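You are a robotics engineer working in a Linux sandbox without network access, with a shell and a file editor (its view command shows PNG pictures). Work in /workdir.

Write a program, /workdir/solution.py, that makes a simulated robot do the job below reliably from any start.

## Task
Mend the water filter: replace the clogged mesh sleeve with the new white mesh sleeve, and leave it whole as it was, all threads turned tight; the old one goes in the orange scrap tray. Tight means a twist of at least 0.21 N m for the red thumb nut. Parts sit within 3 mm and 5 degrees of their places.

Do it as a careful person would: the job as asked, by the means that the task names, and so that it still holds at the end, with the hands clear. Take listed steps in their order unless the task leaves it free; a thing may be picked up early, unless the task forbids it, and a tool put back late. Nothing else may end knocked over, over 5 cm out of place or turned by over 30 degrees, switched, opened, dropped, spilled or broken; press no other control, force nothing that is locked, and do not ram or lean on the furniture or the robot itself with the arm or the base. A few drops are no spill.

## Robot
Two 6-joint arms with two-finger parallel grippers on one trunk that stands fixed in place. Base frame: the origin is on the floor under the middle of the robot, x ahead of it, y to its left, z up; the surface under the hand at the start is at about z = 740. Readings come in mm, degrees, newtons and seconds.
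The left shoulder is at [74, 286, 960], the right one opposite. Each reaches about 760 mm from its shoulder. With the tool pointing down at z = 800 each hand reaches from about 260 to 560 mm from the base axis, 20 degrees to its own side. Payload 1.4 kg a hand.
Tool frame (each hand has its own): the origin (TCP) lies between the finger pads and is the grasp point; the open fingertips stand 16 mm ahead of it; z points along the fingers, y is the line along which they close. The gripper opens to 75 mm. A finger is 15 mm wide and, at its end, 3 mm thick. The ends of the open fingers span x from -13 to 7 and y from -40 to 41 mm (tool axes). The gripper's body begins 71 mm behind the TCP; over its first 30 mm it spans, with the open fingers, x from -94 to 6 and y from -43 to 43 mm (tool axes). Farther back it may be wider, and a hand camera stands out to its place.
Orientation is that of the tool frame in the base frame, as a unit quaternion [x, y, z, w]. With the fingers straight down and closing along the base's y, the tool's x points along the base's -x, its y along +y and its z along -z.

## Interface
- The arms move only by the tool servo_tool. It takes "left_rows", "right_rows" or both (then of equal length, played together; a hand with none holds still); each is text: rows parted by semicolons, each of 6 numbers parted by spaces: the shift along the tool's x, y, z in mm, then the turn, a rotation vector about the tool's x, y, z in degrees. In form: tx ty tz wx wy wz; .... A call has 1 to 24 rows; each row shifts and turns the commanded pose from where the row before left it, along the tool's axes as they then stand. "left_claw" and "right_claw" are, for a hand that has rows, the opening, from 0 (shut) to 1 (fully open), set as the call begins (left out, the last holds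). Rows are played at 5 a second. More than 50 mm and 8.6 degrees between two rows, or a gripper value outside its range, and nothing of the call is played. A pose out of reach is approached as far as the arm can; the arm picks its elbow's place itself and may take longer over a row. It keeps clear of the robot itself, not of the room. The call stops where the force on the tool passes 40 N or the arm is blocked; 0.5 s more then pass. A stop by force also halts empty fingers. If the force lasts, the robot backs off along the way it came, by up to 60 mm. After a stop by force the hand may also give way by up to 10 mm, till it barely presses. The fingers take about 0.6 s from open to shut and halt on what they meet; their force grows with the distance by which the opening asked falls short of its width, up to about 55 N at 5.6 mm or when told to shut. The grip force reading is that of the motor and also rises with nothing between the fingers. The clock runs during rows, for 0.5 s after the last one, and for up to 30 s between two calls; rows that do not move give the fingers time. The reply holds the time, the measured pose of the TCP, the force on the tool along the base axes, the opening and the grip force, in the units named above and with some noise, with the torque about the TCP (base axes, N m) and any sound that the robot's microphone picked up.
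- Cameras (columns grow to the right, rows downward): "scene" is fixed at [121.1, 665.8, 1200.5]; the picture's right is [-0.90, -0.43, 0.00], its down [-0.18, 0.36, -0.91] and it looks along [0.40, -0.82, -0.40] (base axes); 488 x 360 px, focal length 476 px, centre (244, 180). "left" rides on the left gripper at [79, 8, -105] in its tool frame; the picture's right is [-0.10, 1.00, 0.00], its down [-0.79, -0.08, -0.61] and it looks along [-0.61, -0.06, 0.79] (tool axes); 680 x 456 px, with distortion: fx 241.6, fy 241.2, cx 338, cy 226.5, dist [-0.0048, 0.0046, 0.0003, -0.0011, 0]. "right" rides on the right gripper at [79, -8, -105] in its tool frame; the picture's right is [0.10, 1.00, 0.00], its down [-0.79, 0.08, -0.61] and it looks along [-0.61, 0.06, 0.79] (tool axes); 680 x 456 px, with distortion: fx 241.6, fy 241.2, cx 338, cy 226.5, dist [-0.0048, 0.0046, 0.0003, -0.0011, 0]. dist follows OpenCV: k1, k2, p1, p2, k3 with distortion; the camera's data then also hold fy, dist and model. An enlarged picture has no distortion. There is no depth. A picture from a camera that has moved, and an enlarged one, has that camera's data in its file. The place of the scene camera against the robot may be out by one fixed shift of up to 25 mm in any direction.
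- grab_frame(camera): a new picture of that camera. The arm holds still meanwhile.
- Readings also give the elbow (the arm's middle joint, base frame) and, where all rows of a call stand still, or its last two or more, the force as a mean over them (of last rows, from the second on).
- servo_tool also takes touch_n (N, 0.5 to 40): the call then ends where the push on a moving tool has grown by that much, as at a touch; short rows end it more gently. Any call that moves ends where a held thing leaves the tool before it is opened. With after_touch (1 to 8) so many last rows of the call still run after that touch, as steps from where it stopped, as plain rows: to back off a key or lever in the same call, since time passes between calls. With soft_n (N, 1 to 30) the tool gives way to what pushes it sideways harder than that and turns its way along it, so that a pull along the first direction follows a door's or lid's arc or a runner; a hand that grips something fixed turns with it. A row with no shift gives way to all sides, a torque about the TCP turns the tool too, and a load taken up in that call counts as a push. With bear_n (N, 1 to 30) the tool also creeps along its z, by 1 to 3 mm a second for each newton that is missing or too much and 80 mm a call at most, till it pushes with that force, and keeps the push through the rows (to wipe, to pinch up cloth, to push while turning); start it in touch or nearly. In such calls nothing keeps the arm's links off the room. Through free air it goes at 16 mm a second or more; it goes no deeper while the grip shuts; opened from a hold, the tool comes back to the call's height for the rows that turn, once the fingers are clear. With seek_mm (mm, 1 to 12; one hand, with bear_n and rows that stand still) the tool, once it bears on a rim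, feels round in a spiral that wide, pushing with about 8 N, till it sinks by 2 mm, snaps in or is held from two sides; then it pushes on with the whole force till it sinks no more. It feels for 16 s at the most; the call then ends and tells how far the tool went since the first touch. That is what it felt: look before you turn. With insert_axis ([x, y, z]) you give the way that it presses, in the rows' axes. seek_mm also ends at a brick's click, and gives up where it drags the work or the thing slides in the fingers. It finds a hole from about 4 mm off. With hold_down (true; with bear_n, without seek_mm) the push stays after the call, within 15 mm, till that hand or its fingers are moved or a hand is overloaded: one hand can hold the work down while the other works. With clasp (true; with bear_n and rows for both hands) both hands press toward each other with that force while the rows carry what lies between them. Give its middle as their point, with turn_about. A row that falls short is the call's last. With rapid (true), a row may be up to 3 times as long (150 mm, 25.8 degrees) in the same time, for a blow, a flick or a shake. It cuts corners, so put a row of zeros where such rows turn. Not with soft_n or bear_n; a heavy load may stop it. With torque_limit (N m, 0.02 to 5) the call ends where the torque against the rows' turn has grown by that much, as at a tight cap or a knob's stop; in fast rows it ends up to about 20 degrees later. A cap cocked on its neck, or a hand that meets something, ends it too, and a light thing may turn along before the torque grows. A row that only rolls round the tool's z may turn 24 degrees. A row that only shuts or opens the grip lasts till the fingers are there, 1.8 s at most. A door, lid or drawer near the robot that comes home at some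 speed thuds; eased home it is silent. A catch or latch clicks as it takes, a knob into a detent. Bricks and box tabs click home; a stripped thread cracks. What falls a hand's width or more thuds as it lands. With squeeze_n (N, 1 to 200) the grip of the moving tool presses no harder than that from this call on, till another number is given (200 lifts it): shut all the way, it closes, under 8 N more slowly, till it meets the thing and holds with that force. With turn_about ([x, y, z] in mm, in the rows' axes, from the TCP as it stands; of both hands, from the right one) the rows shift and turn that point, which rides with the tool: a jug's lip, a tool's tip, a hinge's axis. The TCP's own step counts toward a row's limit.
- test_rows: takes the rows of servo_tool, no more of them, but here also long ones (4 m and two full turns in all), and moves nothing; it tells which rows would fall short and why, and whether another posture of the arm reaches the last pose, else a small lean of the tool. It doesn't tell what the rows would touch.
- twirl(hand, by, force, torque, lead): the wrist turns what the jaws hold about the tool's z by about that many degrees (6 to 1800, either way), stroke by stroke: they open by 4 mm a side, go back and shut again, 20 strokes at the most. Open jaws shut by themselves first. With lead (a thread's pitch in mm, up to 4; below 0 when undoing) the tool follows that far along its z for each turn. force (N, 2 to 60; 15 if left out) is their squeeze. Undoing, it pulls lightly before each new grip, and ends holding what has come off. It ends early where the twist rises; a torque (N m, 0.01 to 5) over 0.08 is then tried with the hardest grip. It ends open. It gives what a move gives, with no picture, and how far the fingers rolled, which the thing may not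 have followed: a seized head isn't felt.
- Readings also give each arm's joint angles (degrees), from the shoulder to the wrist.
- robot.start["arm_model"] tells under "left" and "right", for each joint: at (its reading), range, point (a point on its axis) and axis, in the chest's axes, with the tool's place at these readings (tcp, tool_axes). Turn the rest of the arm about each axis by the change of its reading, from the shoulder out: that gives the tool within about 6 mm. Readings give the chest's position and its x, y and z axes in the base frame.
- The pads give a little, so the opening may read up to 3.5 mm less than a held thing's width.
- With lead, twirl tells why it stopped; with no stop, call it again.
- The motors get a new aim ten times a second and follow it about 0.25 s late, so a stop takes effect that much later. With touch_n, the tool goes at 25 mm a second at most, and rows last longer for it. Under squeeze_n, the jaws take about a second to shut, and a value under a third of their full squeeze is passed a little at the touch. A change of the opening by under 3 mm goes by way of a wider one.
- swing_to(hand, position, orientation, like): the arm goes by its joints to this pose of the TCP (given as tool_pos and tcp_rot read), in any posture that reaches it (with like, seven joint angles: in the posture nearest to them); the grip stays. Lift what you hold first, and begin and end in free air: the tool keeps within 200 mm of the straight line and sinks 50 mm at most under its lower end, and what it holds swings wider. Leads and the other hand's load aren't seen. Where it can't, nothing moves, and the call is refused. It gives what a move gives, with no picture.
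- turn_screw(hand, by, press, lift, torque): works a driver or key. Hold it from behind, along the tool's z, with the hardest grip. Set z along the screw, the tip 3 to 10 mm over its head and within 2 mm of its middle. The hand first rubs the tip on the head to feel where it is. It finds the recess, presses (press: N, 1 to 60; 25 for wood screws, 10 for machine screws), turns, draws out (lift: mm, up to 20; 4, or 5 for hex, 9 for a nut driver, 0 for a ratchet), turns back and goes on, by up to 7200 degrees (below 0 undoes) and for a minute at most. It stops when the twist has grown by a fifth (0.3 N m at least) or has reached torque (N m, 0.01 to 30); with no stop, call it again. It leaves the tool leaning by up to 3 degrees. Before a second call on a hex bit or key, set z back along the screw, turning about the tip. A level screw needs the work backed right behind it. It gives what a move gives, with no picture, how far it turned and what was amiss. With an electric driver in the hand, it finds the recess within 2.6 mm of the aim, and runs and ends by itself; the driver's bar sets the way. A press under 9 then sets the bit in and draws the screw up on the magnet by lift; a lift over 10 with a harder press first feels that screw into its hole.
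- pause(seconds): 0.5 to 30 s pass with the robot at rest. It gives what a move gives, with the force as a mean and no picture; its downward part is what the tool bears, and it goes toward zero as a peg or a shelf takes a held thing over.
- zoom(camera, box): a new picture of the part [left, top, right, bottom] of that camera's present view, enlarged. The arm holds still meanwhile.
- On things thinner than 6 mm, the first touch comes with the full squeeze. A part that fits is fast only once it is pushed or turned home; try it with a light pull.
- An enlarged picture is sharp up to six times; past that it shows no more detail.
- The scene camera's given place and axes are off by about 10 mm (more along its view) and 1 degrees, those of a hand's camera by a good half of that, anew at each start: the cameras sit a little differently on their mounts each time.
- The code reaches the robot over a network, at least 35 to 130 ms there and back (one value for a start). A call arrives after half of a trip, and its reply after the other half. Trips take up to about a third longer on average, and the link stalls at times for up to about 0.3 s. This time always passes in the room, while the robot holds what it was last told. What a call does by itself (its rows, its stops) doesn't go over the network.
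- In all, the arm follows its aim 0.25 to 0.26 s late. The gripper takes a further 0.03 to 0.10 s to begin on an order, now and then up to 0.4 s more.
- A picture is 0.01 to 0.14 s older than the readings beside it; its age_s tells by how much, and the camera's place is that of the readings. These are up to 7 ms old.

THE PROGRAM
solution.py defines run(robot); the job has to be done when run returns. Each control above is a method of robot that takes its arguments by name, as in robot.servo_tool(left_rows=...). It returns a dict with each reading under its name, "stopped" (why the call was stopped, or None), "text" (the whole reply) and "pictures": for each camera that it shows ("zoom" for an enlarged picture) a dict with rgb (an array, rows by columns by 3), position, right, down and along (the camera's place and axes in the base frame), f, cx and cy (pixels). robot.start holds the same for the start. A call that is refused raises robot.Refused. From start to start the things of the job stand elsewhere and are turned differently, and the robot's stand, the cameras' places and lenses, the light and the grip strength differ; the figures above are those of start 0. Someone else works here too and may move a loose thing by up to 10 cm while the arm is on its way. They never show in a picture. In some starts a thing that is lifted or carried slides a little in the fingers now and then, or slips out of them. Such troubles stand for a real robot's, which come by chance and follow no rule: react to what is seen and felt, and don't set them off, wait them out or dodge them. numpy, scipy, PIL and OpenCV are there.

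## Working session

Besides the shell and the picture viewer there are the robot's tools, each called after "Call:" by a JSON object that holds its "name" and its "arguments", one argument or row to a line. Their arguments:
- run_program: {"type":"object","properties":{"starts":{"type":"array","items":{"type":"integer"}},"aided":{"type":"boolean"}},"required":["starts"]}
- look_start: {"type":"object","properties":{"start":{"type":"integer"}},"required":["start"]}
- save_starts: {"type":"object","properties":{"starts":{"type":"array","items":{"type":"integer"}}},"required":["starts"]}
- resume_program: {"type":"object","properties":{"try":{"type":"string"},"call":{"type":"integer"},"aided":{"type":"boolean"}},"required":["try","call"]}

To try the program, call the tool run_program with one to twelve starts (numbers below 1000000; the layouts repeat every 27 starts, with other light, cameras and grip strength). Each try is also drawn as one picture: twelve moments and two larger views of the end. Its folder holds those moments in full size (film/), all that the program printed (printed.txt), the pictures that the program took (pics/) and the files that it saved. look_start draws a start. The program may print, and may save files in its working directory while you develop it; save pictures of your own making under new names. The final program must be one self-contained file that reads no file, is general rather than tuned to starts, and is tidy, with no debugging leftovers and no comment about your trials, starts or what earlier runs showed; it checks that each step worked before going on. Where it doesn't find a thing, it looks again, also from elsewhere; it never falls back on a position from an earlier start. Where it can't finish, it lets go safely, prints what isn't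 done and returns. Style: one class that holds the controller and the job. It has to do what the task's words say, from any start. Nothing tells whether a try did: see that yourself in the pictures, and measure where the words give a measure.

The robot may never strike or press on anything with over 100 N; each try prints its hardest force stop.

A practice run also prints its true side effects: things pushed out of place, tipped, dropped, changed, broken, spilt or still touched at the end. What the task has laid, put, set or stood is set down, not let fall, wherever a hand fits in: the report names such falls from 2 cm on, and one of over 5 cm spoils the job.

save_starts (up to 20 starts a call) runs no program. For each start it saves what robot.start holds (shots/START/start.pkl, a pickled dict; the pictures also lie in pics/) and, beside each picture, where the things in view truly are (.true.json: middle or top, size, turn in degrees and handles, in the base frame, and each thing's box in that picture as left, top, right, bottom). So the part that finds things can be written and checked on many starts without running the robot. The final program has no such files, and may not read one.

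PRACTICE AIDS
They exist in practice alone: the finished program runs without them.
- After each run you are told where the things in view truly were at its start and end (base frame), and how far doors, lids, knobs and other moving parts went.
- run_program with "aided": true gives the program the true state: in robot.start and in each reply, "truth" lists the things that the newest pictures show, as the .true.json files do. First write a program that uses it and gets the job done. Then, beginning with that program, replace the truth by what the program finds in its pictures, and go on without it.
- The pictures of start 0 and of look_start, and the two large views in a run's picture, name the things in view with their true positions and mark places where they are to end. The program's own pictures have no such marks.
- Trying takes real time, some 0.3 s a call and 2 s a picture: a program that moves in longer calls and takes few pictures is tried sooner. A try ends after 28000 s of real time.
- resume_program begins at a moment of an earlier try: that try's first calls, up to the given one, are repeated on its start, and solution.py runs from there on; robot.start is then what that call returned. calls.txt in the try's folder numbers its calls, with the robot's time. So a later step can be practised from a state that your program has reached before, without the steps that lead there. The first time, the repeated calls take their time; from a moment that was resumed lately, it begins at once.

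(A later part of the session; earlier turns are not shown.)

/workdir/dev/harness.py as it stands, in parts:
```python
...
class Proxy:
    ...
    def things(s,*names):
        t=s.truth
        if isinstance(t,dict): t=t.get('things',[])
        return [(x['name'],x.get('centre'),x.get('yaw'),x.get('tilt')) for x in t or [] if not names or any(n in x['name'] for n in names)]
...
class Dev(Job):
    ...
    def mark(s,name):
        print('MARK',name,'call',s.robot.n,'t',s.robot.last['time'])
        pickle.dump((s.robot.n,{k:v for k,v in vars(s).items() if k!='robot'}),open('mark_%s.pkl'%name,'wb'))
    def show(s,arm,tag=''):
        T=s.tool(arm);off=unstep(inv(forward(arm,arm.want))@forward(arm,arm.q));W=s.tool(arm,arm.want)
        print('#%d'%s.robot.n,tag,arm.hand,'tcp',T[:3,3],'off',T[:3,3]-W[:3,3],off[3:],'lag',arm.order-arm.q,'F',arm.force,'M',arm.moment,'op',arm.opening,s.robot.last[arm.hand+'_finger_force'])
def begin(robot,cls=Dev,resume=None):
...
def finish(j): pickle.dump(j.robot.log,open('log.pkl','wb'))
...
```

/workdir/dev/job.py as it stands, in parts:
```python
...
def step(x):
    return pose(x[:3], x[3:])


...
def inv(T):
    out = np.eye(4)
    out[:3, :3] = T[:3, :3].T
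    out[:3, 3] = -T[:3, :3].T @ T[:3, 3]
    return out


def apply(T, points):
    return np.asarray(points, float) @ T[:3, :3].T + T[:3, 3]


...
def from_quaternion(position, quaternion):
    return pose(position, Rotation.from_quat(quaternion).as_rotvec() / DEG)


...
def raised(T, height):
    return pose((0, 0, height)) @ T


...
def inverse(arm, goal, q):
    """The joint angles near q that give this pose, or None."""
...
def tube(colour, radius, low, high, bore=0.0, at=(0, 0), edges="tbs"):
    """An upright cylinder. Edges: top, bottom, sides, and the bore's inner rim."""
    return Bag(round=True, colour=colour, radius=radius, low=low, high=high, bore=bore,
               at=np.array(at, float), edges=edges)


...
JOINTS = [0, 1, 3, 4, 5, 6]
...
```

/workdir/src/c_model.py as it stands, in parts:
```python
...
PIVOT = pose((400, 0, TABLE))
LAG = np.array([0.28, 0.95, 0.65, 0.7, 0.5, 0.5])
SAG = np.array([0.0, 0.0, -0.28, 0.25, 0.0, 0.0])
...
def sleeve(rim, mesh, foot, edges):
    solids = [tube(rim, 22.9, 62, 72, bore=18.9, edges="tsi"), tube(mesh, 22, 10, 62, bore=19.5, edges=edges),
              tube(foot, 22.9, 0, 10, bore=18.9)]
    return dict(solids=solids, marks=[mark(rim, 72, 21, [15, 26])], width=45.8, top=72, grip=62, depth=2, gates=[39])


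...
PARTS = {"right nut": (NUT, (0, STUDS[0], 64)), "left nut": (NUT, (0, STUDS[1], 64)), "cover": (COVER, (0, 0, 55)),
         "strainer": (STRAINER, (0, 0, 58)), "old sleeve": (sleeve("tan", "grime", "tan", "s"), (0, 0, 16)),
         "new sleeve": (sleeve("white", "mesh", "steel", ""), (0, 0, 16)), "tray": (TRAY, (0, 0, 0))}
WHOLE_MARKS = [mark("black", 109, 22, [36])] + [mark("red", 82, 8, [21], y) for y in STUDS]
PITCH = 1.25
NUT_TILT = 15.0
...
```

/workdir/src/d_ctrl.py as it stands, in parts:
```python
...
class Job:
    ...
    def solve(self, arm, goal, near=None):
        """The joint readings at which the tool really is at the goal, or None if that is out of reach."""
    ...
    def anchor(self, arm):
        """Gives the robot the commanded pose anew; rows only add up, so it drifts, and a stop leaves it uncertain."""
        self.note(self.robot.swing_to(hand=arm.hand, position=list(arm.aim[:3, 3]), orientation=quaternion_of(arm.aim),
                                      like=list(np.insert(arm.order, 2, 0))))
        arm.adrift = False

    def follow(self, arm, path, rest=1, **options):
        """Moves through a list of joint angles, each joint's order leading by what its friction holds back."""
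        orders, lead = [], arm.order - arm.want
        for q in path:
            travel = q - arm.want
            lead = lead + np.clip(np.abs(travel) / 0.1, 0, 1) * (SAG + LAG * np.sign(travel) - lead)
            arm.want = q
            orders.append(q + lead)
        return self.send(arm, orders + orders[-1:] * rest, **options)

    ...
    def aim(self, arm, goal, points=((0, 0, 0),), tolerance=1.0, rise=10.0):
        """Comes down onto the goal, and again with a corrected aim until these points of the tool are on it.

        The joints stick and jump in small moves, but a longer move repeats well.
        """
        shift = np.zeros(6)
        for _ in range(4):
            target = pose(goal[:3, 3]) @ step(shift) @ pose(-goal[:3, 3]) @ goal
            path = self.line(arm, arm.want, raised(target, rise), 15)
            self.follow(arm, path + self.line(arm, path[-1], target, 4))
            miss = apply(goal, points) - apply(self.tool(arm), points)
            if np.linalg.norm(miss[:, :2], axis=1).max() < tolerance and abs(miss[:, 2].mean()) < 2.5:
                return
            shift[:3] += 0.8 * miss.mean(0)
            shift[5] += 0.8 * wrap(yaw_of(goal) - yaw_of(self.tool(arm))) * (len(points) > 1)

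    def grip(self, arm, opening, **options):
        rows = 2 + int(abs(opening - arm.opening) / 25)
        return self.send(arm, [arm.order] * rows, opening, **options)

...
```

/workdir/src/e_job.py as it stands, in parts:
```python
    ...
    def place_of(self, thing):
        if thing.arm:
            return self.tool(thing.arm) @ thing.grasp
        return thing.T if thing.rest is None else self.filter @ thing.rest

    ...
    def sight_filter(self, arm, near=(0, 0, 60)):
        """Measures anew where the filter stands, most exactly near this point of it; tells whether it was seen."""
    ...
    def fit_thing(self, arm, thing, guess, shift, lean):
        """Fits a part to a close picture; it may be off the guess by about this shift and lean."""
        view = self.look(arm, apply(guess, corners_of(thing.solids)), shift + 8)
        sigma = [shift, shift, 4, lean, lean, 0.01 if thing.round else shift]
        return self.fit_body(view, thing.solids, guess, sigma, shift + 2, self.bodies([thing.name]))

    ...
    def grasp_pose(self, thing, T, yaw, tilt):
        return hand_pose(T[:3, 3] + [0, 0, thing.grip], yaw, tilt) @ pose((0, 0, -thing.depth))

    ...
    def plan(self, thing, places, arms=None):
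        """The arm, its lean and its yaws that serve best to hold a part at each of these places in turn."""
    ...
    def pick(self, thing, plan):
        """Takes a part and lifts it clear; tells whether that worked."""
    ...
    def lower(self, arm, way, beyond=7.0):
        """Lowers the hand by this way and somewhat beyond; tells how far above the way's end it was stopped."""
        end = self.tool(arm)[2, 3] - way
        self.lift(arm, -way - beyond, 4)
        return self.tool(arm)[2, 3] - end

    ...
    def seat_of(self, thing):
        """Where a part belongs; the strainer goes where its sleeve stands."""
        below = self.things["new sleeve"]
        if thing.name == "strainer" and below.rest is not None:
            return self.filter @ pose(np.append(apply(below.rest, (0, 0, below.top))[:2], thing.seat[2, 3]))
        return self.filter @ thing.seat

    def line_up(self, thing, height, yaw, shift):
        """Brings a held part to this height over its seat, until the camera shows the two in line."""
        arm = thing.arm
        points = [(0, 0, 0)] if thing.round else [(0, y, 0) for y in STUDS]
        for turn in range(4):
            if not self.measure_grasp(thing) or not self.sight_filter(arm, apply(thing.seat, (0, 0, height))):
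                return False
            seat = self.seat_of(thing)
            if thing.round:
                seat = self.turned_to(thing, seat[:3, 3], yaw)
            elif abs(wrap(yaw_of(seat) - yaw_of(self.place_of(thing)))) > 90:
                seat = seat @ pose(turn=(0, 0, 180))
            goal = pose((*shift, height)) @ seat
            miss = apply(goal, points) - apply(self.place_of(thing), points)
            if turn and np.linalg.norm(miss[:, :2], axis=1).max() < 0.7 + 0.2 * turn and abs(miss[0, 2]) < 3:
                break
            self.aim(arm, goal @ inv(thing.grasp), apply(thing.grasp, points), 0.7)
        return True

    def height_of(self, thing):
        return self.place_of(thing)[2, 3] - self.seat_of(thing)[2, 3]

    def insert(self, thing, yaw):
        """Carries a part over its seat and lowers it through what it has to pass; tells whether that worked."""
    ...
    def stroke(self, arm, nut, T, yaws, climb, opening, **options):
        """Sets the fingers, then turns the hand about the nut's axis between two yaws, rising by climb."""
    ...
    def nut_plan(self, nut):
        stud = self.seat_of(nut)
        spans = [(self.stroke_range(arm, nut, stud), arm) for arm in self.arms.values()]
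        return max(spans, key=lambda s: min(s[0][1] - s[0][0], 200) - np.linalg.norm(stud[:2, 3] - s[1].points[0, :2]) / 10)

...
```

View /workdir/dev/m.png

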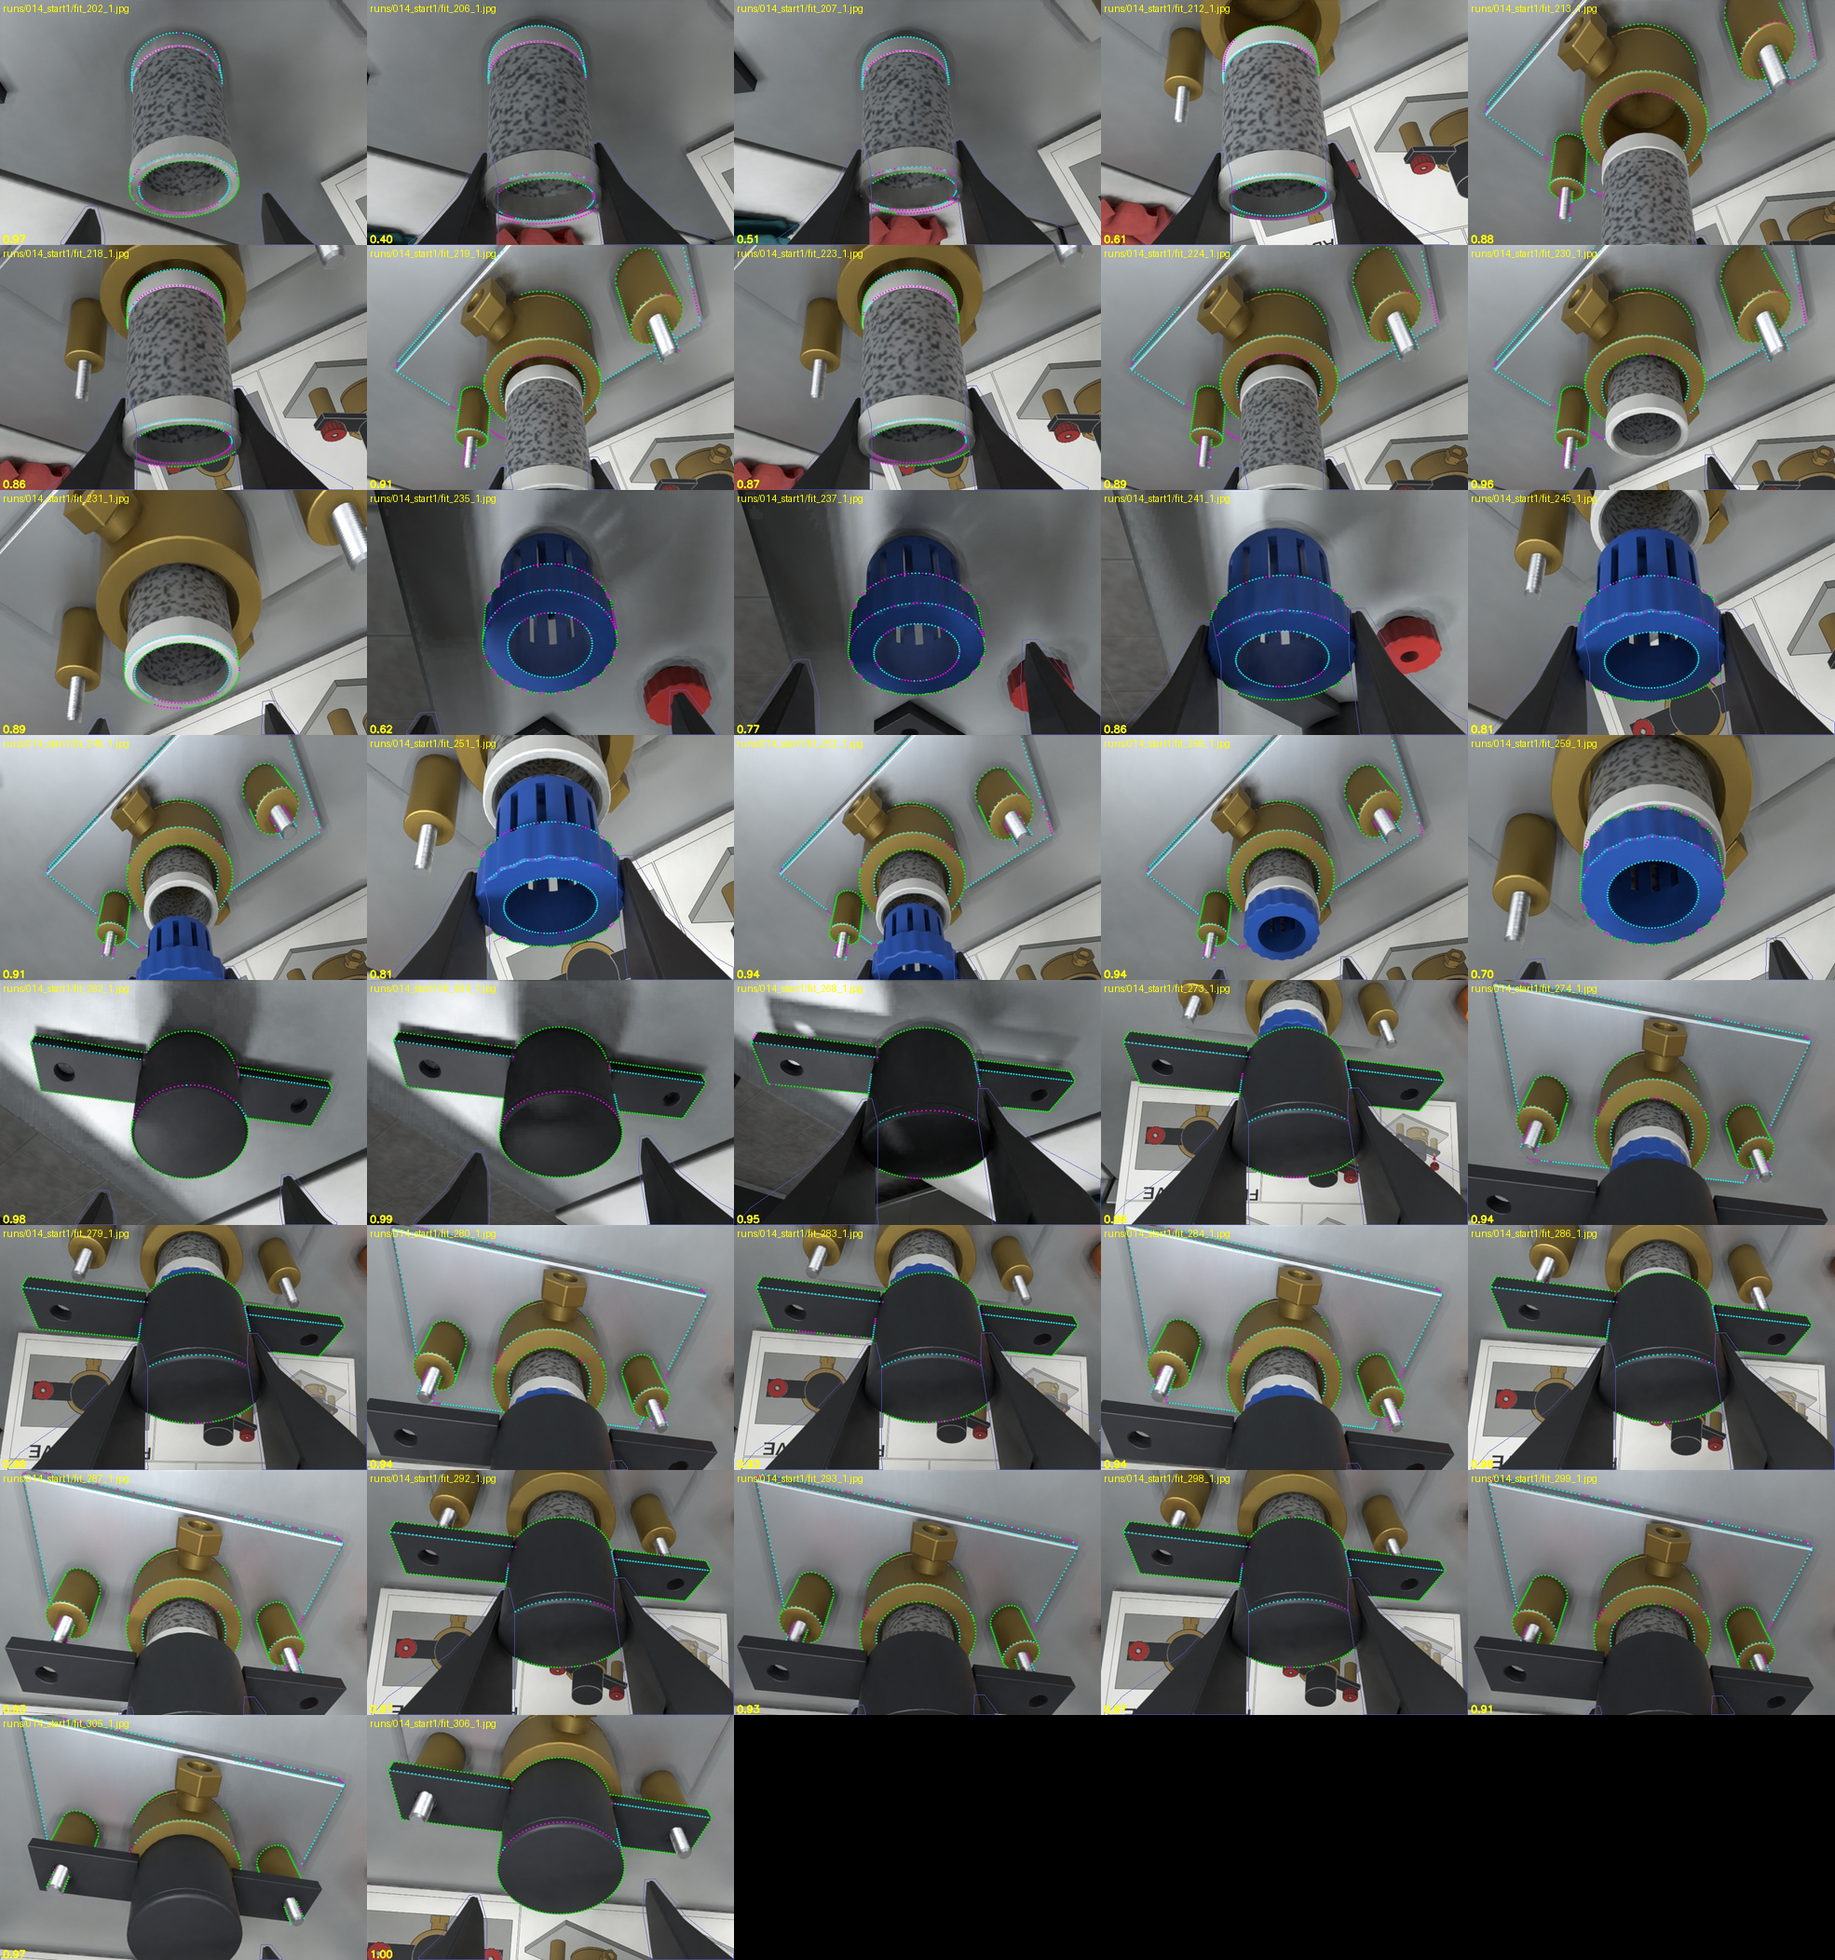

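```bash
cd /workdir/dev; cat t2.py; cat > t5.py <<'E'
from harness import *
run=sys.argv[1];hand=sys.argv[2];a,b=int(sys.argv[3]),int(sys.argv[4])
import glob
st=pickle.load(open(glob.glob('/workdir/runs/%s/mark_*.pkl'%run)[0],'rb'))[1];arm=st['arms'][hand]
aim=None;o=None
for n,name,kw,r in pickle.load(open('/workdir/runs/%s/log.pkl'%run,'rb')):
    if name=='swing_to' and kw['hand']==hand:
        aim=from_quaternion(kw['position'],kw['orientation']);o=np.array(kw['like'])[JOINTS]
    elif name=='servo_tool' and hand+'_rows' in kw and aim is not None:
        os_=[]
        for row in kw[hand+'_rows'].split(';'):
            aim=aim@step(np.array(row.split(),float));o=inverse(arm,aim,o);os_.append(o)
    else: continue
    q=inverse(arm,from_quaternion(r[hand+'_tool_pos'],r[hand+'_tcp_rot']),np.array(r[hand+'_joint angles'])[JOINTS])
    if a<=n<=b:
        print(n,name[:5],'order',o,'q',q,'lag',o-q,'span',np.ptp(os_,axis=0) if name[1]=='e' else '')
E
python3 t5.py 014_start1 left 195 302
```

```text
from job import *
import sys,pickle
np.set_printoptions(linewidth=220,suppress=True,formatter={'float':lambda x:'%6.2f'%x})
def trace(run,hand,start=None):
  s=int(run.split('start')[1])
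  class R: start=pickle.load(open('/workdir/shots/%d/start.pkl'%s,'rb'))
  a=Job(R).arms[hand];aim=a.aim;o=a.q;q0=a.q
  for n,name,kw,r in pickle.load(open('/workdir/runs/%s/log.pkl'%run,'rb')):
    if name=='swing_to' and kw['hand']==hand: aim=from_quaternion(kw['position'],kw['orientation'])
    if name!='servo_tool' or hand+'_rows' not in kw: continue
    o0=o
    for row in kw[hand+'_rows'].split(';'):
        aim=aim@step(np.array(row.split(),float));o=inverse(a,aim,o)
    T=from_quaternion(r[hand+'_tool_pos'],r[hand+'_tcp_rot']);q=inverse(a,T,np.array(r[hand+'_joint angles'])[JOINTS])
    yield n,r,kw,q,o-q,q-q0,T[:3,3]-aim[:3,3]
    q0=q
    if r['stopped']: aim=T;o=q
if __name__=='__main__':
  run=sys.argv[1];hand=sys.argv[2];a0,b0=int(sys.argv[3]),int(sys.argv[4])
  for n,r,kw,q,lag,dq,off in trace(run,hand):
    if a0<=n<=b0: print(n,'%2d'%(kw[hand+'_rows'].count(';')+1),'dq',np.round(dq[:4],1),'lag',lag,'off',off,r[hand+'_force'],r[hand+'_opening'])
195 servo order [49.33 53.41 55.68 42.27 89.9  -0.67] q [49.06 52.42 56.26 42.28 90.13 -0.55] lag [ 0.27  0.99 -0.58 -0.01 -0.23 -0.11] span [13.42 19.41 25.56  1.91  0.19  1.83]
196 swing order [49.33 53.41 55.69 42.27 89.9  -0.67] q [49.1  52.57 56.2  42.44 90.16 -0.51] lag [ 0.22  0.84 -0.52 -0.17 -0.26 -0.15] span 
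198 servo order [48.43 54.42 60.41 37.83 89.75 -0.97] q [48.68 53.45 60.13 38.26 90.05 -0.44] lag [-0.25  0.96  0.28 -0.43 -0.29 -0.53] span [0.1  0.66 1.95 2.62 0.04 0.09]
199 servo order [47.92 54.48 60.22 37.96 89.65 -1.17] q [48.11 53.85 59.49 38.88 90.04 -0.81] lag [-0.18  0.63  0.72 -0.93 -0.39 -0.37] span [0.15 2.39 2.7  3.29 0.03 0.06]
200 servo order [48.74 54.59 59.8  38.27 90.61  0.03] q [48.55 53.8  59.56 38.6  90.29 -0.21] lag [ 0.19  0.79  0.25 -0.33  0.33  0.24] span [0.08 2.38 2.72 3.29 0.1  0.06]
201 servo order [49.14 54.48 59.86 38.32 90.75  0.3 ] q [49.04 53.69 59.63 38.54 90.56  0.21] lag [ 0.1   0.79  0.23 -0.23  0.18  0.09] span [0.12 2.37 2.72 3.3  0.03 0.08]
203 servo order [48.39 56.58 63.29 32.79 90.05 -0.82] q [48.7  55.61 62.85 33.39 90.36 -0.24] lag [-0.3   0.97  0.44 -0.6  -0.31 -0.58] span [0.37 1.63 2.41 4.04 0.44 0.55]
204 servo order [48.39 56.58 63.29 32.79 90.05 -0.82] q [48.63 55.67 62.87 33.26 90.17 -0.52] lag [-0.24  0.91  0.42 -0.47 -0.12 -0.3 ] span [0. 0. 0. 0. 0. 0.]
205 servo order [48.4  53.62 60.47 36.76 90.06 -0.8 ] q [48.55 55.22 60.91 36.57 90.12 -0.59] lag [-0.15 -1.6  -0.44  0.19 -0.06 -0.21] span [0.01 0.63 0.97 1.61 0.   0.01]
208 servo order [48.45 53.36 46.14 53.24 90.08 -0.73] q [48.51 51.87 48.47 51.5  90.21 -0.65] lag [-0.06  1.49 -2.33  1.74 -0.13 -0.07] span [ 0.04  2.06 11.15 11.94  0.02  0.05]
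209 servo order [33.07 23.92 93.02 33.81 90.26 -0.06] q [33.3  25.19 92.68 34.33 90.31 -0.17] lag [-0.23 -1.27  0.34 -0.52 -0.04  0.11] span [12.64 22.77 37.67 14.9   0.15  0.5 ]
210 swing order [33.07 23.92 93.02 33.81 90.27 -0.06] q [33.25 25.04 92.74 34.41 90.31 -0.11] lag [-0.17 -1.12  0.28 -0.6  -0.04  0.05] span 
211 servo order [33.07 27.08 95.93 29.64 90.26  0.36] q [33.22 26.37 94.93 30.4  90.34 -0.07] lag [-0.15  0.71  1.01 -0.76 -0.08  0.42] span [0.   0.4  0.81 1.21 0.   0.04]
214 servo order [32.78 27.92 98.65 25.87 89.79 -0.92] q [33.09 27.3  98.01 26.95 90.42 -0.41] lag [-0.31  0.62  0.64 -1.08 -0.63 -0.5 ] span [0.   0.79 1.25 2.04 0.   0.  ]
215 servo order [33.16 28.2  97.9  26.35 90.05 -1.  ] q [33.12 27.4  97.68 27.04 90.27 -0.72] lag [ 0.04  0.8   0.21 -0.69 -0.22 -0.28] span [0.08 2.67 2.57 3.44 0.07 0.02]
216 servo order [33.21 28.28 97.6  26.56 90.1  -0.84] q [33.16 27.63 97.26 26.92 90.07 -0.92] lag [ 0.05  0.65  0.34 -0.36  0.03  0.08] span [0.01 2.66 2.57 3.44 0.01 0.04]
217 servo order [32.89 27.94 98.08 26.42 89.94 -1.  ] q [33.02 27.33 97.83 26.91 90.09 -0.91] lag [-0.13  0.61  0.25 -0.49 -0.15 -0.09] span [0.06 2.67 2.57 3.44 0.04 0.04]
220 servo order [33.49 28.86 97.31 26.97 90.99 -0.27] q [33.29 28.35 96.43 27.97 90.4  -0.65] lag [ 0.2   0.5   0.89 -1.    0.6   0.38] span [0.01 0.77 2.55 3.43 0.   0.01]
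221 servo order [33.84 28.88 97.04 27.22 91.04  0.24] q [33.57 28.09 96.91 27.62 90.63 -0.09] lag [ 0.28  0.79  0.13 -0.4   0.41  0.33] span [0.1  2.67 2.56 3.43 0.02 0.07]
222 servo order [33.69 29.02 96.56 27.56 90.8  -0.08] q [33.51 28.31 96.28 28.18 90.58 -0.1 ] lag [ 0.18  0.71  0.28 -0.61  0.22  0.02] span [0.04 2.65 2.57 3.43 0.06 0.08]
225 servo order [33.69 30.27 98.28 24.58 90.8  -0.09] q [33.52 29.73 97.8  25.36 90.66 -0.11] lag [ 0.16  0.53  0.48 -0.77  0.14  0.03] span [0.   0.94 1.26 2.2  0.   0.01]
226 servo order [ 33.67  33.85 101.62  17.66  90.79  -0.11] q [ 33.49  32.58 100.71  19.23  90.63  -0.17] lag [ 0.18  1.28  0.92 -1.57  0.16  0.07] span [0.01 3.22 2.91 6.14 0.01 0.02]
227 servo order [ 33.67  31.74 100.18  19.42  90.79  -0.11] q [ 33.59  32.47 100.42  19.66  90.75  -0.21] lag [ 0.08 -0.73 -0.24 -0.25  0.04  0.11] span [0. 0. 0. 0. 0. 0.]
228 servo order [ 33.67  31.74 100.18  19.42  90.79  -0.11] q [ 33.58  32.48 100.39  19.69  90.75  -0.22] lag [ 0.09 -0.73 -0.21 -0.28  0.04  0.11] span [0. 0. 0. 0. 0. 0.]
229 servo order [33.68 27.4  95.69 28.25 90.79 -0.09] q [33.46 28.59 96.47 27.32 90.54 -0.18] lag [ 0.22 -1.19 -0.78  0.92  0.25  0.09] span [0.01 2.86 3.29 6.15 0.   0.01]
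232 servo order [ 56.07  10.18 121.35  32.21  82.42 -28.33] q [ 55.35  10.84 121.03  32.    83.07 -28.25] lag [ 0.72 -0.67  0.32  0.21 -0.65 -0.08] span [20.15 15.55 22.63  3.58  7.25 25.21]
233 swing order [ 56.07  10.18 121.35  32.21  82.42 -28.33] q [ 55.88  10.96 120.9   32.08  83.14 -28.06] lag [ 0.19 -0.78  0.44  0.13 -0.72 -0.28] span 
234 servo order [ 56.15  14.46 123.65  26.12  82.41 -28.39] q [ 55.92  13.69 123.43  26.43  82.99 -28.14] lag [ 0.23  0.77  0.22 -0.31 -0.58 -0.25] span [0.02 0.74 0.64 1.38 0.   0.02]
236 servo order [ 56.15  18.02 126.17  20.05  82.47 -28.39] q [ 56.09  17.42 125.78  20.47  83.12 -27.99] lag [ 0.06  0.59  0.39 -0.42 -0.65 -0.4 ] span [0.01 2.1  1.35 3.44 0.02 0.  ]
238 servo order [ 56.18  20.47 127.42  16.34  82.53 -27.68] q [ 56.05  20.1  126.88  16.77  83.   -27.86] lag [ 0.13  0.37  0.54 -0.44 -0.47  0.18] span [0.01 1.25 0.6  1.85 0.03 0.26]
239 servo order [ 56.18  20.47 127.42  16.34  82.53 -27.68] q [ 55.98  20.1  126.95  16.72  82.98 -27.93] lag [ 0.2   0.37  0.48 -0.38 -0.45  0.24] span [0. 0. 0. 0. 0. 0.]
240 servo order [ 56.19  16.21 124.96  21.25  82.53 -27.67] q [ 56.    17.28 125.38  20.74  82.96 -27.88] lag [ 0.18 -1.07 -0.41  0.51 -0.42  0.21] span [0.   1.43 0.74 2.17 0.01 0.01]
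242 servo order [ 56.2    9.74 119.69  33.    82.56 -27.62] q [ 56.01  10.72 120.37  32.44  83.04 -27.9 ] lag [ 0.19 -0.99 -0.68  0.56 -0.48  0.28] span [0.01 3.74 3.51 7.25 0.01 0.03]
243 servo order [33.22 34.76 76.92 51.22 90.99  0.12] q [33.38 34.1  77.4  50.86 90.44 -0.32] lag [-0.17  0.66 -0.48  0.36  0.55  0.44] span [20.76 22.07 39.06 16.63  7.34 25.2 ]
244 swing order [33.22 34.76 76.92 51.22 90.99  0.12] q [33.41 34.13 77.36 50.88 90.44 -0.3 ] lag [-0.19  0.64 -0.44  0.34  0.54  0.42] span 
247 servo order [32.96 35.36 81.57 45.56 91.09  0.19] q [33.12 34.75 80.98 46.42 90.5  -0.12] lag [-0.16  0.61  0.59 -0.86  0.6   0.31] span [0.   0.47 1.57 2.04 0.   0.01]
248 servo order [33.21 35.57 80.93 45.99 91.1   0.22] q [33.26 34.72 80.67 46.54 90.71 -0.05] lag [-0.04  0.84  0.25 -0.56  0.39  0.27] span [0.06 2.35 2.89 3.44 0.   0.01]
249 servo order [33.74 35.61 80.84 46.03 91.12  0.31] q [33.63 34.88 80.3  46.78 90.77 -0.02] lag [ 0.11  0.73  0.54 -0.75  0.35  0.33] span [0.05 2.35 2.89 3.44 0.01 0.02]
250 servo order [33.84 35.55 81.03 45.91 90.95 -0.32] q [33.6  34.96 80.68 46.38 90.6  -0.17] lag [ 0.25  0.59  0.35 -0.48  0.35 -0.16] span [0.01 2.36 2.88 3.44 0.   0.  ]
253 servo order [33.84 36.25 82.92 43.31 90.95 -0.33] q [33.69 35.46 82.37 44.09 90.64 -0.19] lag [ 0.14  0.79  0.54 -0.77  0.3  -0.14] span [0.   0.5  1.29 1.79 0.   0.  ]
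254 servo order [33.82 38.28 86.54 37.66 90.94 -0.34] q [33.71 36.91 85.28 39.61 90.69 -0.08] lag [ 0.12  1.37  1.26 -1.95  0.25 -0.26] span [0.01 1.78 3.06 4.83 0.   0.01]
255 servo order [33.82 36.03 84.74 39.91 90.94 -0.34] q [33.76 36.76 85.22 39.73 90.73 -0.14] lag [ 0.07 -0.73 -0.48  0.19  0.21 -0.19] span [0. 0. 0. 0. 0. 0.]
256 servo order [33.82 36.03 84.74 39.91 90.94 -0.34] q [33.76 36.75 85.21 39.75 90.73 -0.14] lag [ 0.07 -0.72 -0.47  0.17  0.21 -0.19] span [0. 0. 0. 0. 0. 0.]
257 servo order [33.83 33.31 78.59 48.79 90.94 -0.32] q [33.76 34.28 79.64 47.92 90.8  -0.15] lag [ 0.06 -0.98 -1.05  0.86  0.14 -0.17] span [0.   1.73 4.47 6.2  0.   0.01]
260 servo order [ 61.47  47.78  66.1   56.19  76.26 -60.98] q [ 61.31  47.    66.39  55.87  77.04 -60.44] lag [ 0.16  0.78 -0.29  0.32 -0.79 -0.54] span [25.83 12.71 11.67  6.92 13.36 56.53]
261 swing order [ 61.47  47.78  66.1   56.19  76.26 -60.99] q [ 61.33  47.01  66.36  55.9   77.05 -60.43] lag [ 0.14  0.77 -0.25  0.29 -0.79 -0.56] span 
263 servo order [ 62.01  49.85  70.78  49.22  76.91 -59.56] q [ 61.72  48.78  70.65  49.65  77.   -60.17] lag [ 0.29  1.07  0.13 -0.43 -0.08  0.61] span [0.27 1.41 2.18 3.65 0.25 0.22]
265 servo order [ 61.94  52.77  73.82  43.26  76.91 -59.44] q [ 61.8   52.04  73.37  44.06  77.05 -59.61] lag [ 0.14  0.74  0.45 -0.8  -0.15  0.18] span [0.05 2.34 2.25 4.59 0.01 0.09]
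266 servo order [ 61.94  52.77  73.82  43.26  76.91 -59.44] q [ 61.73  51.96  73.52  43.88  76.93 -59.66] lag [ 0.21  0.81  0.3  -0.62 -0.02  0.22] span [0. 0. 0. 0. 0. 0.]
267 servo order [ 61.94  49.52  71.4   47.13  76.91 -59.44] q [ 61.83  50.89  72.31  46.37  77.18 -59.51] lag [ 0.11 -1.37 -0.91  0.75 -0.28  0.07] span [0.   0.82 0.72 1.54 0.   0.  ]
269 servo order [ 61.97  44.79  58.99  64.26  76.92 -59.42] q [ 61.7   46.26  60.05  63.29  77.05 -59.64] lag [ 0.27 -1.47 -1.05  0.97 -0.13  0.21] span [ 0.02  2.92 10.18 13.1   0.01  0.01]
270 servo order [35.04 35.8  72.31 57.99 98.96 37.73] q [35.33 37.22 72.08 58.22 98.33 37.31] lag [-0.29 -1.42  0.23 -0.23  0.63  0.41] span [25.55  8.61 12.16  5.37 20.91 93.02]
271 servo order [ 32.87  35.06  73.3   57.59 100.74  45.73] q [ 33.08  36.78  72.34  58.27 100.08  44.95] lag [-0.21 -1.72  0.96 -0.68  0.65  0.78] span [1.4  0.48 0.64 0.26 1.15 5.15]
272 swing order [ 32.87  35.06  73.3   57.59 100.74  45.73] q [ 33.05  36.56  72.68  58.23 100.01  44.94] lag [-0.18 -1.5   0.62 -0.64  0.73  0.79] span 
275 servo order [ 32.52  37.6   76.08  54.46 100.75  46.67] q [ 32.79  37.07  75.6   55.23 100.17  46.45] lag [-0.27  0.54  0.47 -0.76  0.58  0.22] span [0.   0.35 1.72 2.07 0.   0.01]
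276 servo order [ 32.48  37.83  75.23  55.05 100.45  45.5 ] q [ 32.6   37.19  74.85  55.85 100.16  45.67] lag [-0.12  0.64  0.38 -0.8   0.29 -0.17] span [0.01 2.06 3.05 3.48 0.08 0.05]
277 servo order [ 33.18  38.06  74.81  55.31 100.66  46.73] q [ 33.1   37.21  74.74  55.57 100.26  46.49] lag [ 0.08  0.85  0.07 -0.26  0.41  0.25] span [0.04 1.84 3.06 3.49 0.05 0.07]
278 servo order [ 33.39  37.79  75.29  55.06 100.31  45.87] q [ 33.26  37.38  74.97  55.66 100.3   46.33] lag [ 0.14  0.41  0.32 -0.6   0.02 -0.46] span [0.06 2.23 3.05 3.48 0.08 0.12]
281 servo order [ 33.42  37.66  76.25  54.29 100.33  46.3 ] q [ 33.3   37.41  75.99  54.8  100.16  46.41] lag [ 0.12  0.25  0.26 -0.51  0.17 -0.11] span [0.   2.26 3.   3.47 0.   0.  ]
282 servo order [ 32.7   37.91  74.82  55.46 100.24  45.94] q [ 32.84  37.52  74.32  56.23 100.18  46.39] lag [-0.15  0.39  0.5  -0.77  0.06 -0.45] span [0.05 1.62 3.07 3.49 0.02 0.08]
285 servo order [ 32.7   38.59  77.4   52.2  100.24  45.93] q [ 32.8   37.97  76.96  53.04 100.24  46.33] lag [-0.1   0.61  0.44 -0.83  0.   -0.4 ] span [0.   0.54 1.98 2.52 0.   0.  ]
288 servo order [ 32.65  38.58  79.37  50.27 100.77  46.77] q [ 32.76  37.84  79.16  50.67 100.26  46.74] lag [-0.11  0.73  0.21 -0.41  0.51  0.03] span [0.   2.42 1.47 2.73 0.   0.01]
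289 servo order [ 33.11  38.64  78.85  50.67 100.26  45.49] q [ 33.02  38.03  78.41  51.44 100.15  45.98] lag [ 0.09  0.61  0.44 -0.77  0.11 -0.48] span [0.08 2.4  2.79 3.4  0.11 0.08]
290 servo order [ 33.55  38.84  78.44  50.92 100.45  46.09] q [ 33.36  38.04  78.54  51.25 100.27  46.08] lag [ 0.18  0.8  -0.11 -0.33  0.18  0.02] span [0.08 2.4  2.8  3.4  0.05 0.12]
291 servo order [ 32.96  38.98  78.01  51.24 100.58  46.76] q [ 33.05  38.23  77.78  51.83 100.27  46.46] lag [-0.09  0.75  0.23 -0.59  0.31  0.31] span [0.07 2.39 2.81 3.4  0.03 0.06]
294 servo order [32.62 38.62 79.31 50.29 99.97 45.66] q [ 32.71  38.25  78.97  50.8  100.12  45.91] lag [-0.09  0.37  0.34 -0.5  -0.15 -0.26] span [0.   2.42 2.77 3.39 0.   0.  ]
295 servo order [ 33.16  38.8   78.21  51.24 100.16  45.65] q [ 32.96  38.45  77.46  52.11 100.14  45.82] lag [ 0.2   0.34  0.75 -0.87  0.02 -0.17] span [0.08 2.38 2.82 3.4  0.05 0.  ]
296 servo order [ 33.57  38.82  78.29  51.18 100.43  46.88] q [ 33.48  38.51  78.07  51.64 100.2   46.58] lag [ 0.09  0.31  0.21 -0.46  0.24  0.3 ] span [0.   2.39 2.81 3.4  0.   0.01]
297 servo order [ 32.75  38.89  77.72  51.63 100.15  45.83] q [ 32.9   38.44  77.66  52.11 100.18  46.12] lag [-0.15  0.45  0.06 -0.48 -0.03 -0.29] span [0.08 2.37 2.84 3.41 0.07 0.08]
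300 servo order [ 32.75  39.72  79.78  48.73 100.15  45.83] q [ 32.92  39.15  79.27  49.47 100.15  46.11] lag [-0.16  0.57  0.52 -0.73 -0.   -0.28] span [0.   0.63 1.5  2.14 0.   0.  ]
301 servo order [ 32.75  41.63  82.93  43.68 100.14  45.82] q [ 32.89  40.36  82.07  45.29 100.12  46.07] lag [-0.14  1.27  0.86 -1.61  0.02 -0.25] span [0.   1.66 2.66 4.32 0.   0.  ]
302 servo order [ 32.75  39.55  81.39  45.49 100.14  45.82] q [ 32.8   40.16  82.04  45.43 100.02  45.98] lag [-0.05 -0.61 -0.65  0.06  0.13 -0.16] span [0. 0. 0. 0. 0. 0.]
```

```bash
cd /workdir; cp -r src src_v2; python3 - <<'E'
s=open('src/d_ctrl.py').read()
s=s.replace('''            travel = q - arm.want
            lead = lead + np.clip(np.abs(travel) / 0.1, 0, 1) * (SAG + LAG * np.sign(travel) - lead)
''','''            lead = np.clip(lead + 2.5 * (q - arm.want), SAG - LAG, SAG + LAG)
''')
s=s.replace("shift[:3] += 0.8 * miss.mean(0)","shift[:3] += 0.6 * miss.mean(0)").replace("shift[5] += 0.8 *","shift[5] += 0.6 *")
open('src/d_ctrl.py','w').write(s)
s=open('src/c_model.py').read()
s=s.replace("LAG = np.array([0.28, 0.95, 0.65, 0.7, 0.5, 0.5])","LAG = np.array([0.2, 0.95, 0.65, 0.7, 0.45, 0.35])")
s=s.replace('''    solids = [tube(rim, 22.9, 62, 72, bore=18.9, edges="tsi"), tube(mesh, 22, 10, 62, bore=19.5, edges=edges),
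              tube(foot, 22.9, 0, 10, bore=18.9)]
''','''    solids = [tube(rim, 22.9, 62, 72, bore=18.9, edges="tbsi"), tube(mesh, 22, 10, 62, bore=19.5, edges=edges),
              tube(rim, 22.9, 9.5, 10, bore=18.9, edges=""), tube(foot, 22.9, 0, 9.5, bore=18.9, edges="bs")]
''')
s=s.replace('sleeve("tan", "grime", "tan", "s")','sleeve("tan", "grime", "tan", "bs")').replace('sleeve("white", "mesh", "steel", "")','sleeve("white", "mesh", "steel", "b")')
open('src/c_model.py','w').write(s)
s=open('src/e_job.py').read()
s=s.replace("< 0.7 + 0.2 * turn","< 1.0 + 0.2 * turn").replace("apply(thing.grasp, points), 0.7)","apply(thing.grasp, points), 0.9)")
open('src/e_job.py','w').write(s)
E
bash dev/build.sh; cat > solution.py <<'E'
import sys,traceback; sys.path.insert(0,'/workdir/dev')
from harness import *
def run(robot):
    j=begin(robot,resume=('014_start1','icov'))
    try: go(j)
    except Exception: traceback.print_exc(file=sys.stdout)
    finally: finish(j)
def go(j):
    t=j.things['left nut'];(low,high),a=j.nut_plan(t);print(low,high,a.hand)
    p=j.plan(t,[t.T],[a]);assert j.pick(t,p);j.mark('pn')
    yaw=np.clip(0,low+60,high);assert j.insert(t,yaw);j.show(a);print('h',j.height_of(t))
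    j.lower(a,j.height_of(t)-7.5,6);j.show(a);print('h',j.height_of(t));j.mark('on')
    seat=j.seat_of(t);rise=7.8;loose=t.width+8
    yaws=(yaw,low);turned=0
    while turned<5.3*360:
        d=PITCH*(yaws[0]-yaws[1])/360
        j.stroke(a,t,raised(seat,rise-(2 if turned<300 else 0)),yaws,-d,0);rise-=d;turned+=yaws[0]-yaws[1];j.show(a,'%d'%turned)
        if t.arm: t.arm=None;t.rest=t.seat
        t.rest=raised(t.seat,rise)
        j.stroke(a,t,raised(seat,rise),(low,0),0,loose)
        j.sight_filter(a,t.seat[:3,3]);f=j.fit_thing(a,t,j.place_of(t),2,1);print('   seen',(inv(j.filter@t.seat)@f.place)[:3,3],rise,f.share)
        j.stroke(a,t,raised(seat,rise),(0,high),0,loose);j.anchor(a)
        yaws=(high,low)
    j.mark('down');print(rise,turned)
    for k in range(4):
        j.grip(a,0)
        for y in np.arange(high,low+5,-10):
            rise-=PITCH*10/360
            j.follow(a,[j.solve(a,j.grasp_pose(t,raised(seat,rise),y-u,NUT_TILT),a.want) for u in(5,10)],rest=0)
            turned+=10;print(j.robot.n,turned,'roll lag %.2f'%(a.order-a.q)[5],a.moment,a.force,a.opening)
            if abs(a.moment[2])>0.3: return
        j.stroke(a,t,raised(seat,rise),(y-10,high),0,loose)
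E
```

```text
(no output)
```

Call:
{"name": "resume_program", "arguments": {
  "try": "014_start1",
  "call": 306
}}

```text
start 1: the program ran to its end; ended at 672 s after 90 calls; force stops 0; side effects: filter nut is still touched; picture: runs/015_start1/film.png
truly, at the start (base frame, mm): 
truly, at the end (base frame, mm): 
7 -0.72 -0.58] lag [-0.02  0.43 -0.12 -0.01  0.97 -0.64] F [-4.1 -0.2  0.3] M [0.07 0.39 0.07] op 28.0 51.4
   seen [-0.36  0.02  6.09] 5.801531158916962 0.8758620689655172
#347 795 left tcp [448.04 113.33 830.58] off [-1.17 -0.54 -0.19] [ 0.08 -0.95 -0.7 ] lag [ 0.05  0.6  -0.42  0.29  1.3  -0.73] F [-1.4 -0.2  0.4] M [-0.06 -0.01  0.1 ] op 28.3 51.4
   seen [-0.73  0.    5.58] 5.037642270028073 0.8588957055214724
#353 1015 left tcp [449.27 115.25 829.78] off [ 0.05  1.38 -0.24] [ 0.1 -0.7 -0.7] lag [ 0.28  0.6  -0.41  0.31  1.05 -0.51] F [-3.4  1.3 -0.3] M [-0.01 -0.04  0.05] op 28.9 51.0
   seen [-0.8  -0.01  4.94] 4.2737533811391835 0.8701298701298701
#359 1235 left tcp [448.76 115.09 828.86] off [-0.46  1.22 -0.39] [ 0.04 -0.58 -0.79] lag [ 0.18  0.74 -0.69  0.57  0.97 -0.73] F [-5.3  1.8  0.9] M [-0.04 -0.04  0.04] op 28.6 50.4
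   seen [-1.09  0.17  3.59] 3.5098644922502946 0.8533333333333334
#365 1455 left tcp [448.24 114.22 828.41] off [-0.97  0.35 -0.07] [ 0.21 -0.91 -0.46] lag [ 0.15  0.58 -0.36  0.11  1.21 -0.35] F [-4.1  1.3  0.5] M [-0.08 -0.08  0.07] op 28.3 51.3
   seen [-0.57  0.02  3.14] 2.745975603361406 0.8671328671328671
#371 1675 left tcp [449.24 113.82 827.88] off [ 0.01 -0.04  0.16] [ 0.18 -0.55 -0.59] lag [ 0.02  0.53 -0.2   0.21  0.89 -0.66] F [0.7 0.5 0.9] M [-0.22 -0.11  0.06] op 28.7 51.5
   seen [-0.92 -0.01  2.64] 1.982086714472517 0.852760736196319
#377 1895 left tcp [449.54 115.65 826.77] off [ 0.3   1.72 -0.19] [ 0.04 -0.59 -0.79] lag [ 0.29  0.65 -0.49  0.42  0.96 -0.61] F [-4.1  1.4  0.1] M [0.1  0.04 0.09] op 28.5 50.7
   seen [-1.68  0.32  1.64] 1.218197825583628 0.8282208588957055
#383 2115 left tcp [449.35 114.25 826.23] off [0.14 0.38 0.04] [ 0.15 -0.09 -0.28] lag [-0.09  0.77 -0.62  0.63  0.48 -0.52] F [0.2 0.  1.2] M [-0.19 -0.18  0.03] op 27.8 51.3
   seen [-1.32  0.04  1.34] 0.45430893669473926 0.8235294117647058
MARK down call 388 t 663.8
0.45430893669473926 2115.5590262319147
390 2125.5590262319147 roll lag -0.37 [0.05 0.58 0.02] [ 4.1 -2.6 -2.1] 28.6
391 2135.5590262319147 roll lag -0.22 [0.06 0.32 0.12] [ 1.  -1.8 -1. ] 28.6
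392 2145.5590262319147 roll lag -0.65 [-0.11 -0.08  0.05] [ 0.6 -0.2 -1.4] 28.6
393 2155.5590262319147 roll lag -0.33 [0.3  0.47 0.05] [ 4.1 -0.8  0.8] 28.6
394 2165.5590262319147 roll lag -0.62 [0.23 0.45 0.04] [ 4.1 -2.1  0.1] 28.6
395 2175.5590262319147 roll lag -1.15 [0.52 0.36 0.17] [ 0.4 -1.4 -0.8] 28.6
396 2185.5590262319147 roll lag -2.22 [ 0.08 -0.13  0.32] [ 0.1  0.1 -2.6] 28.6
```

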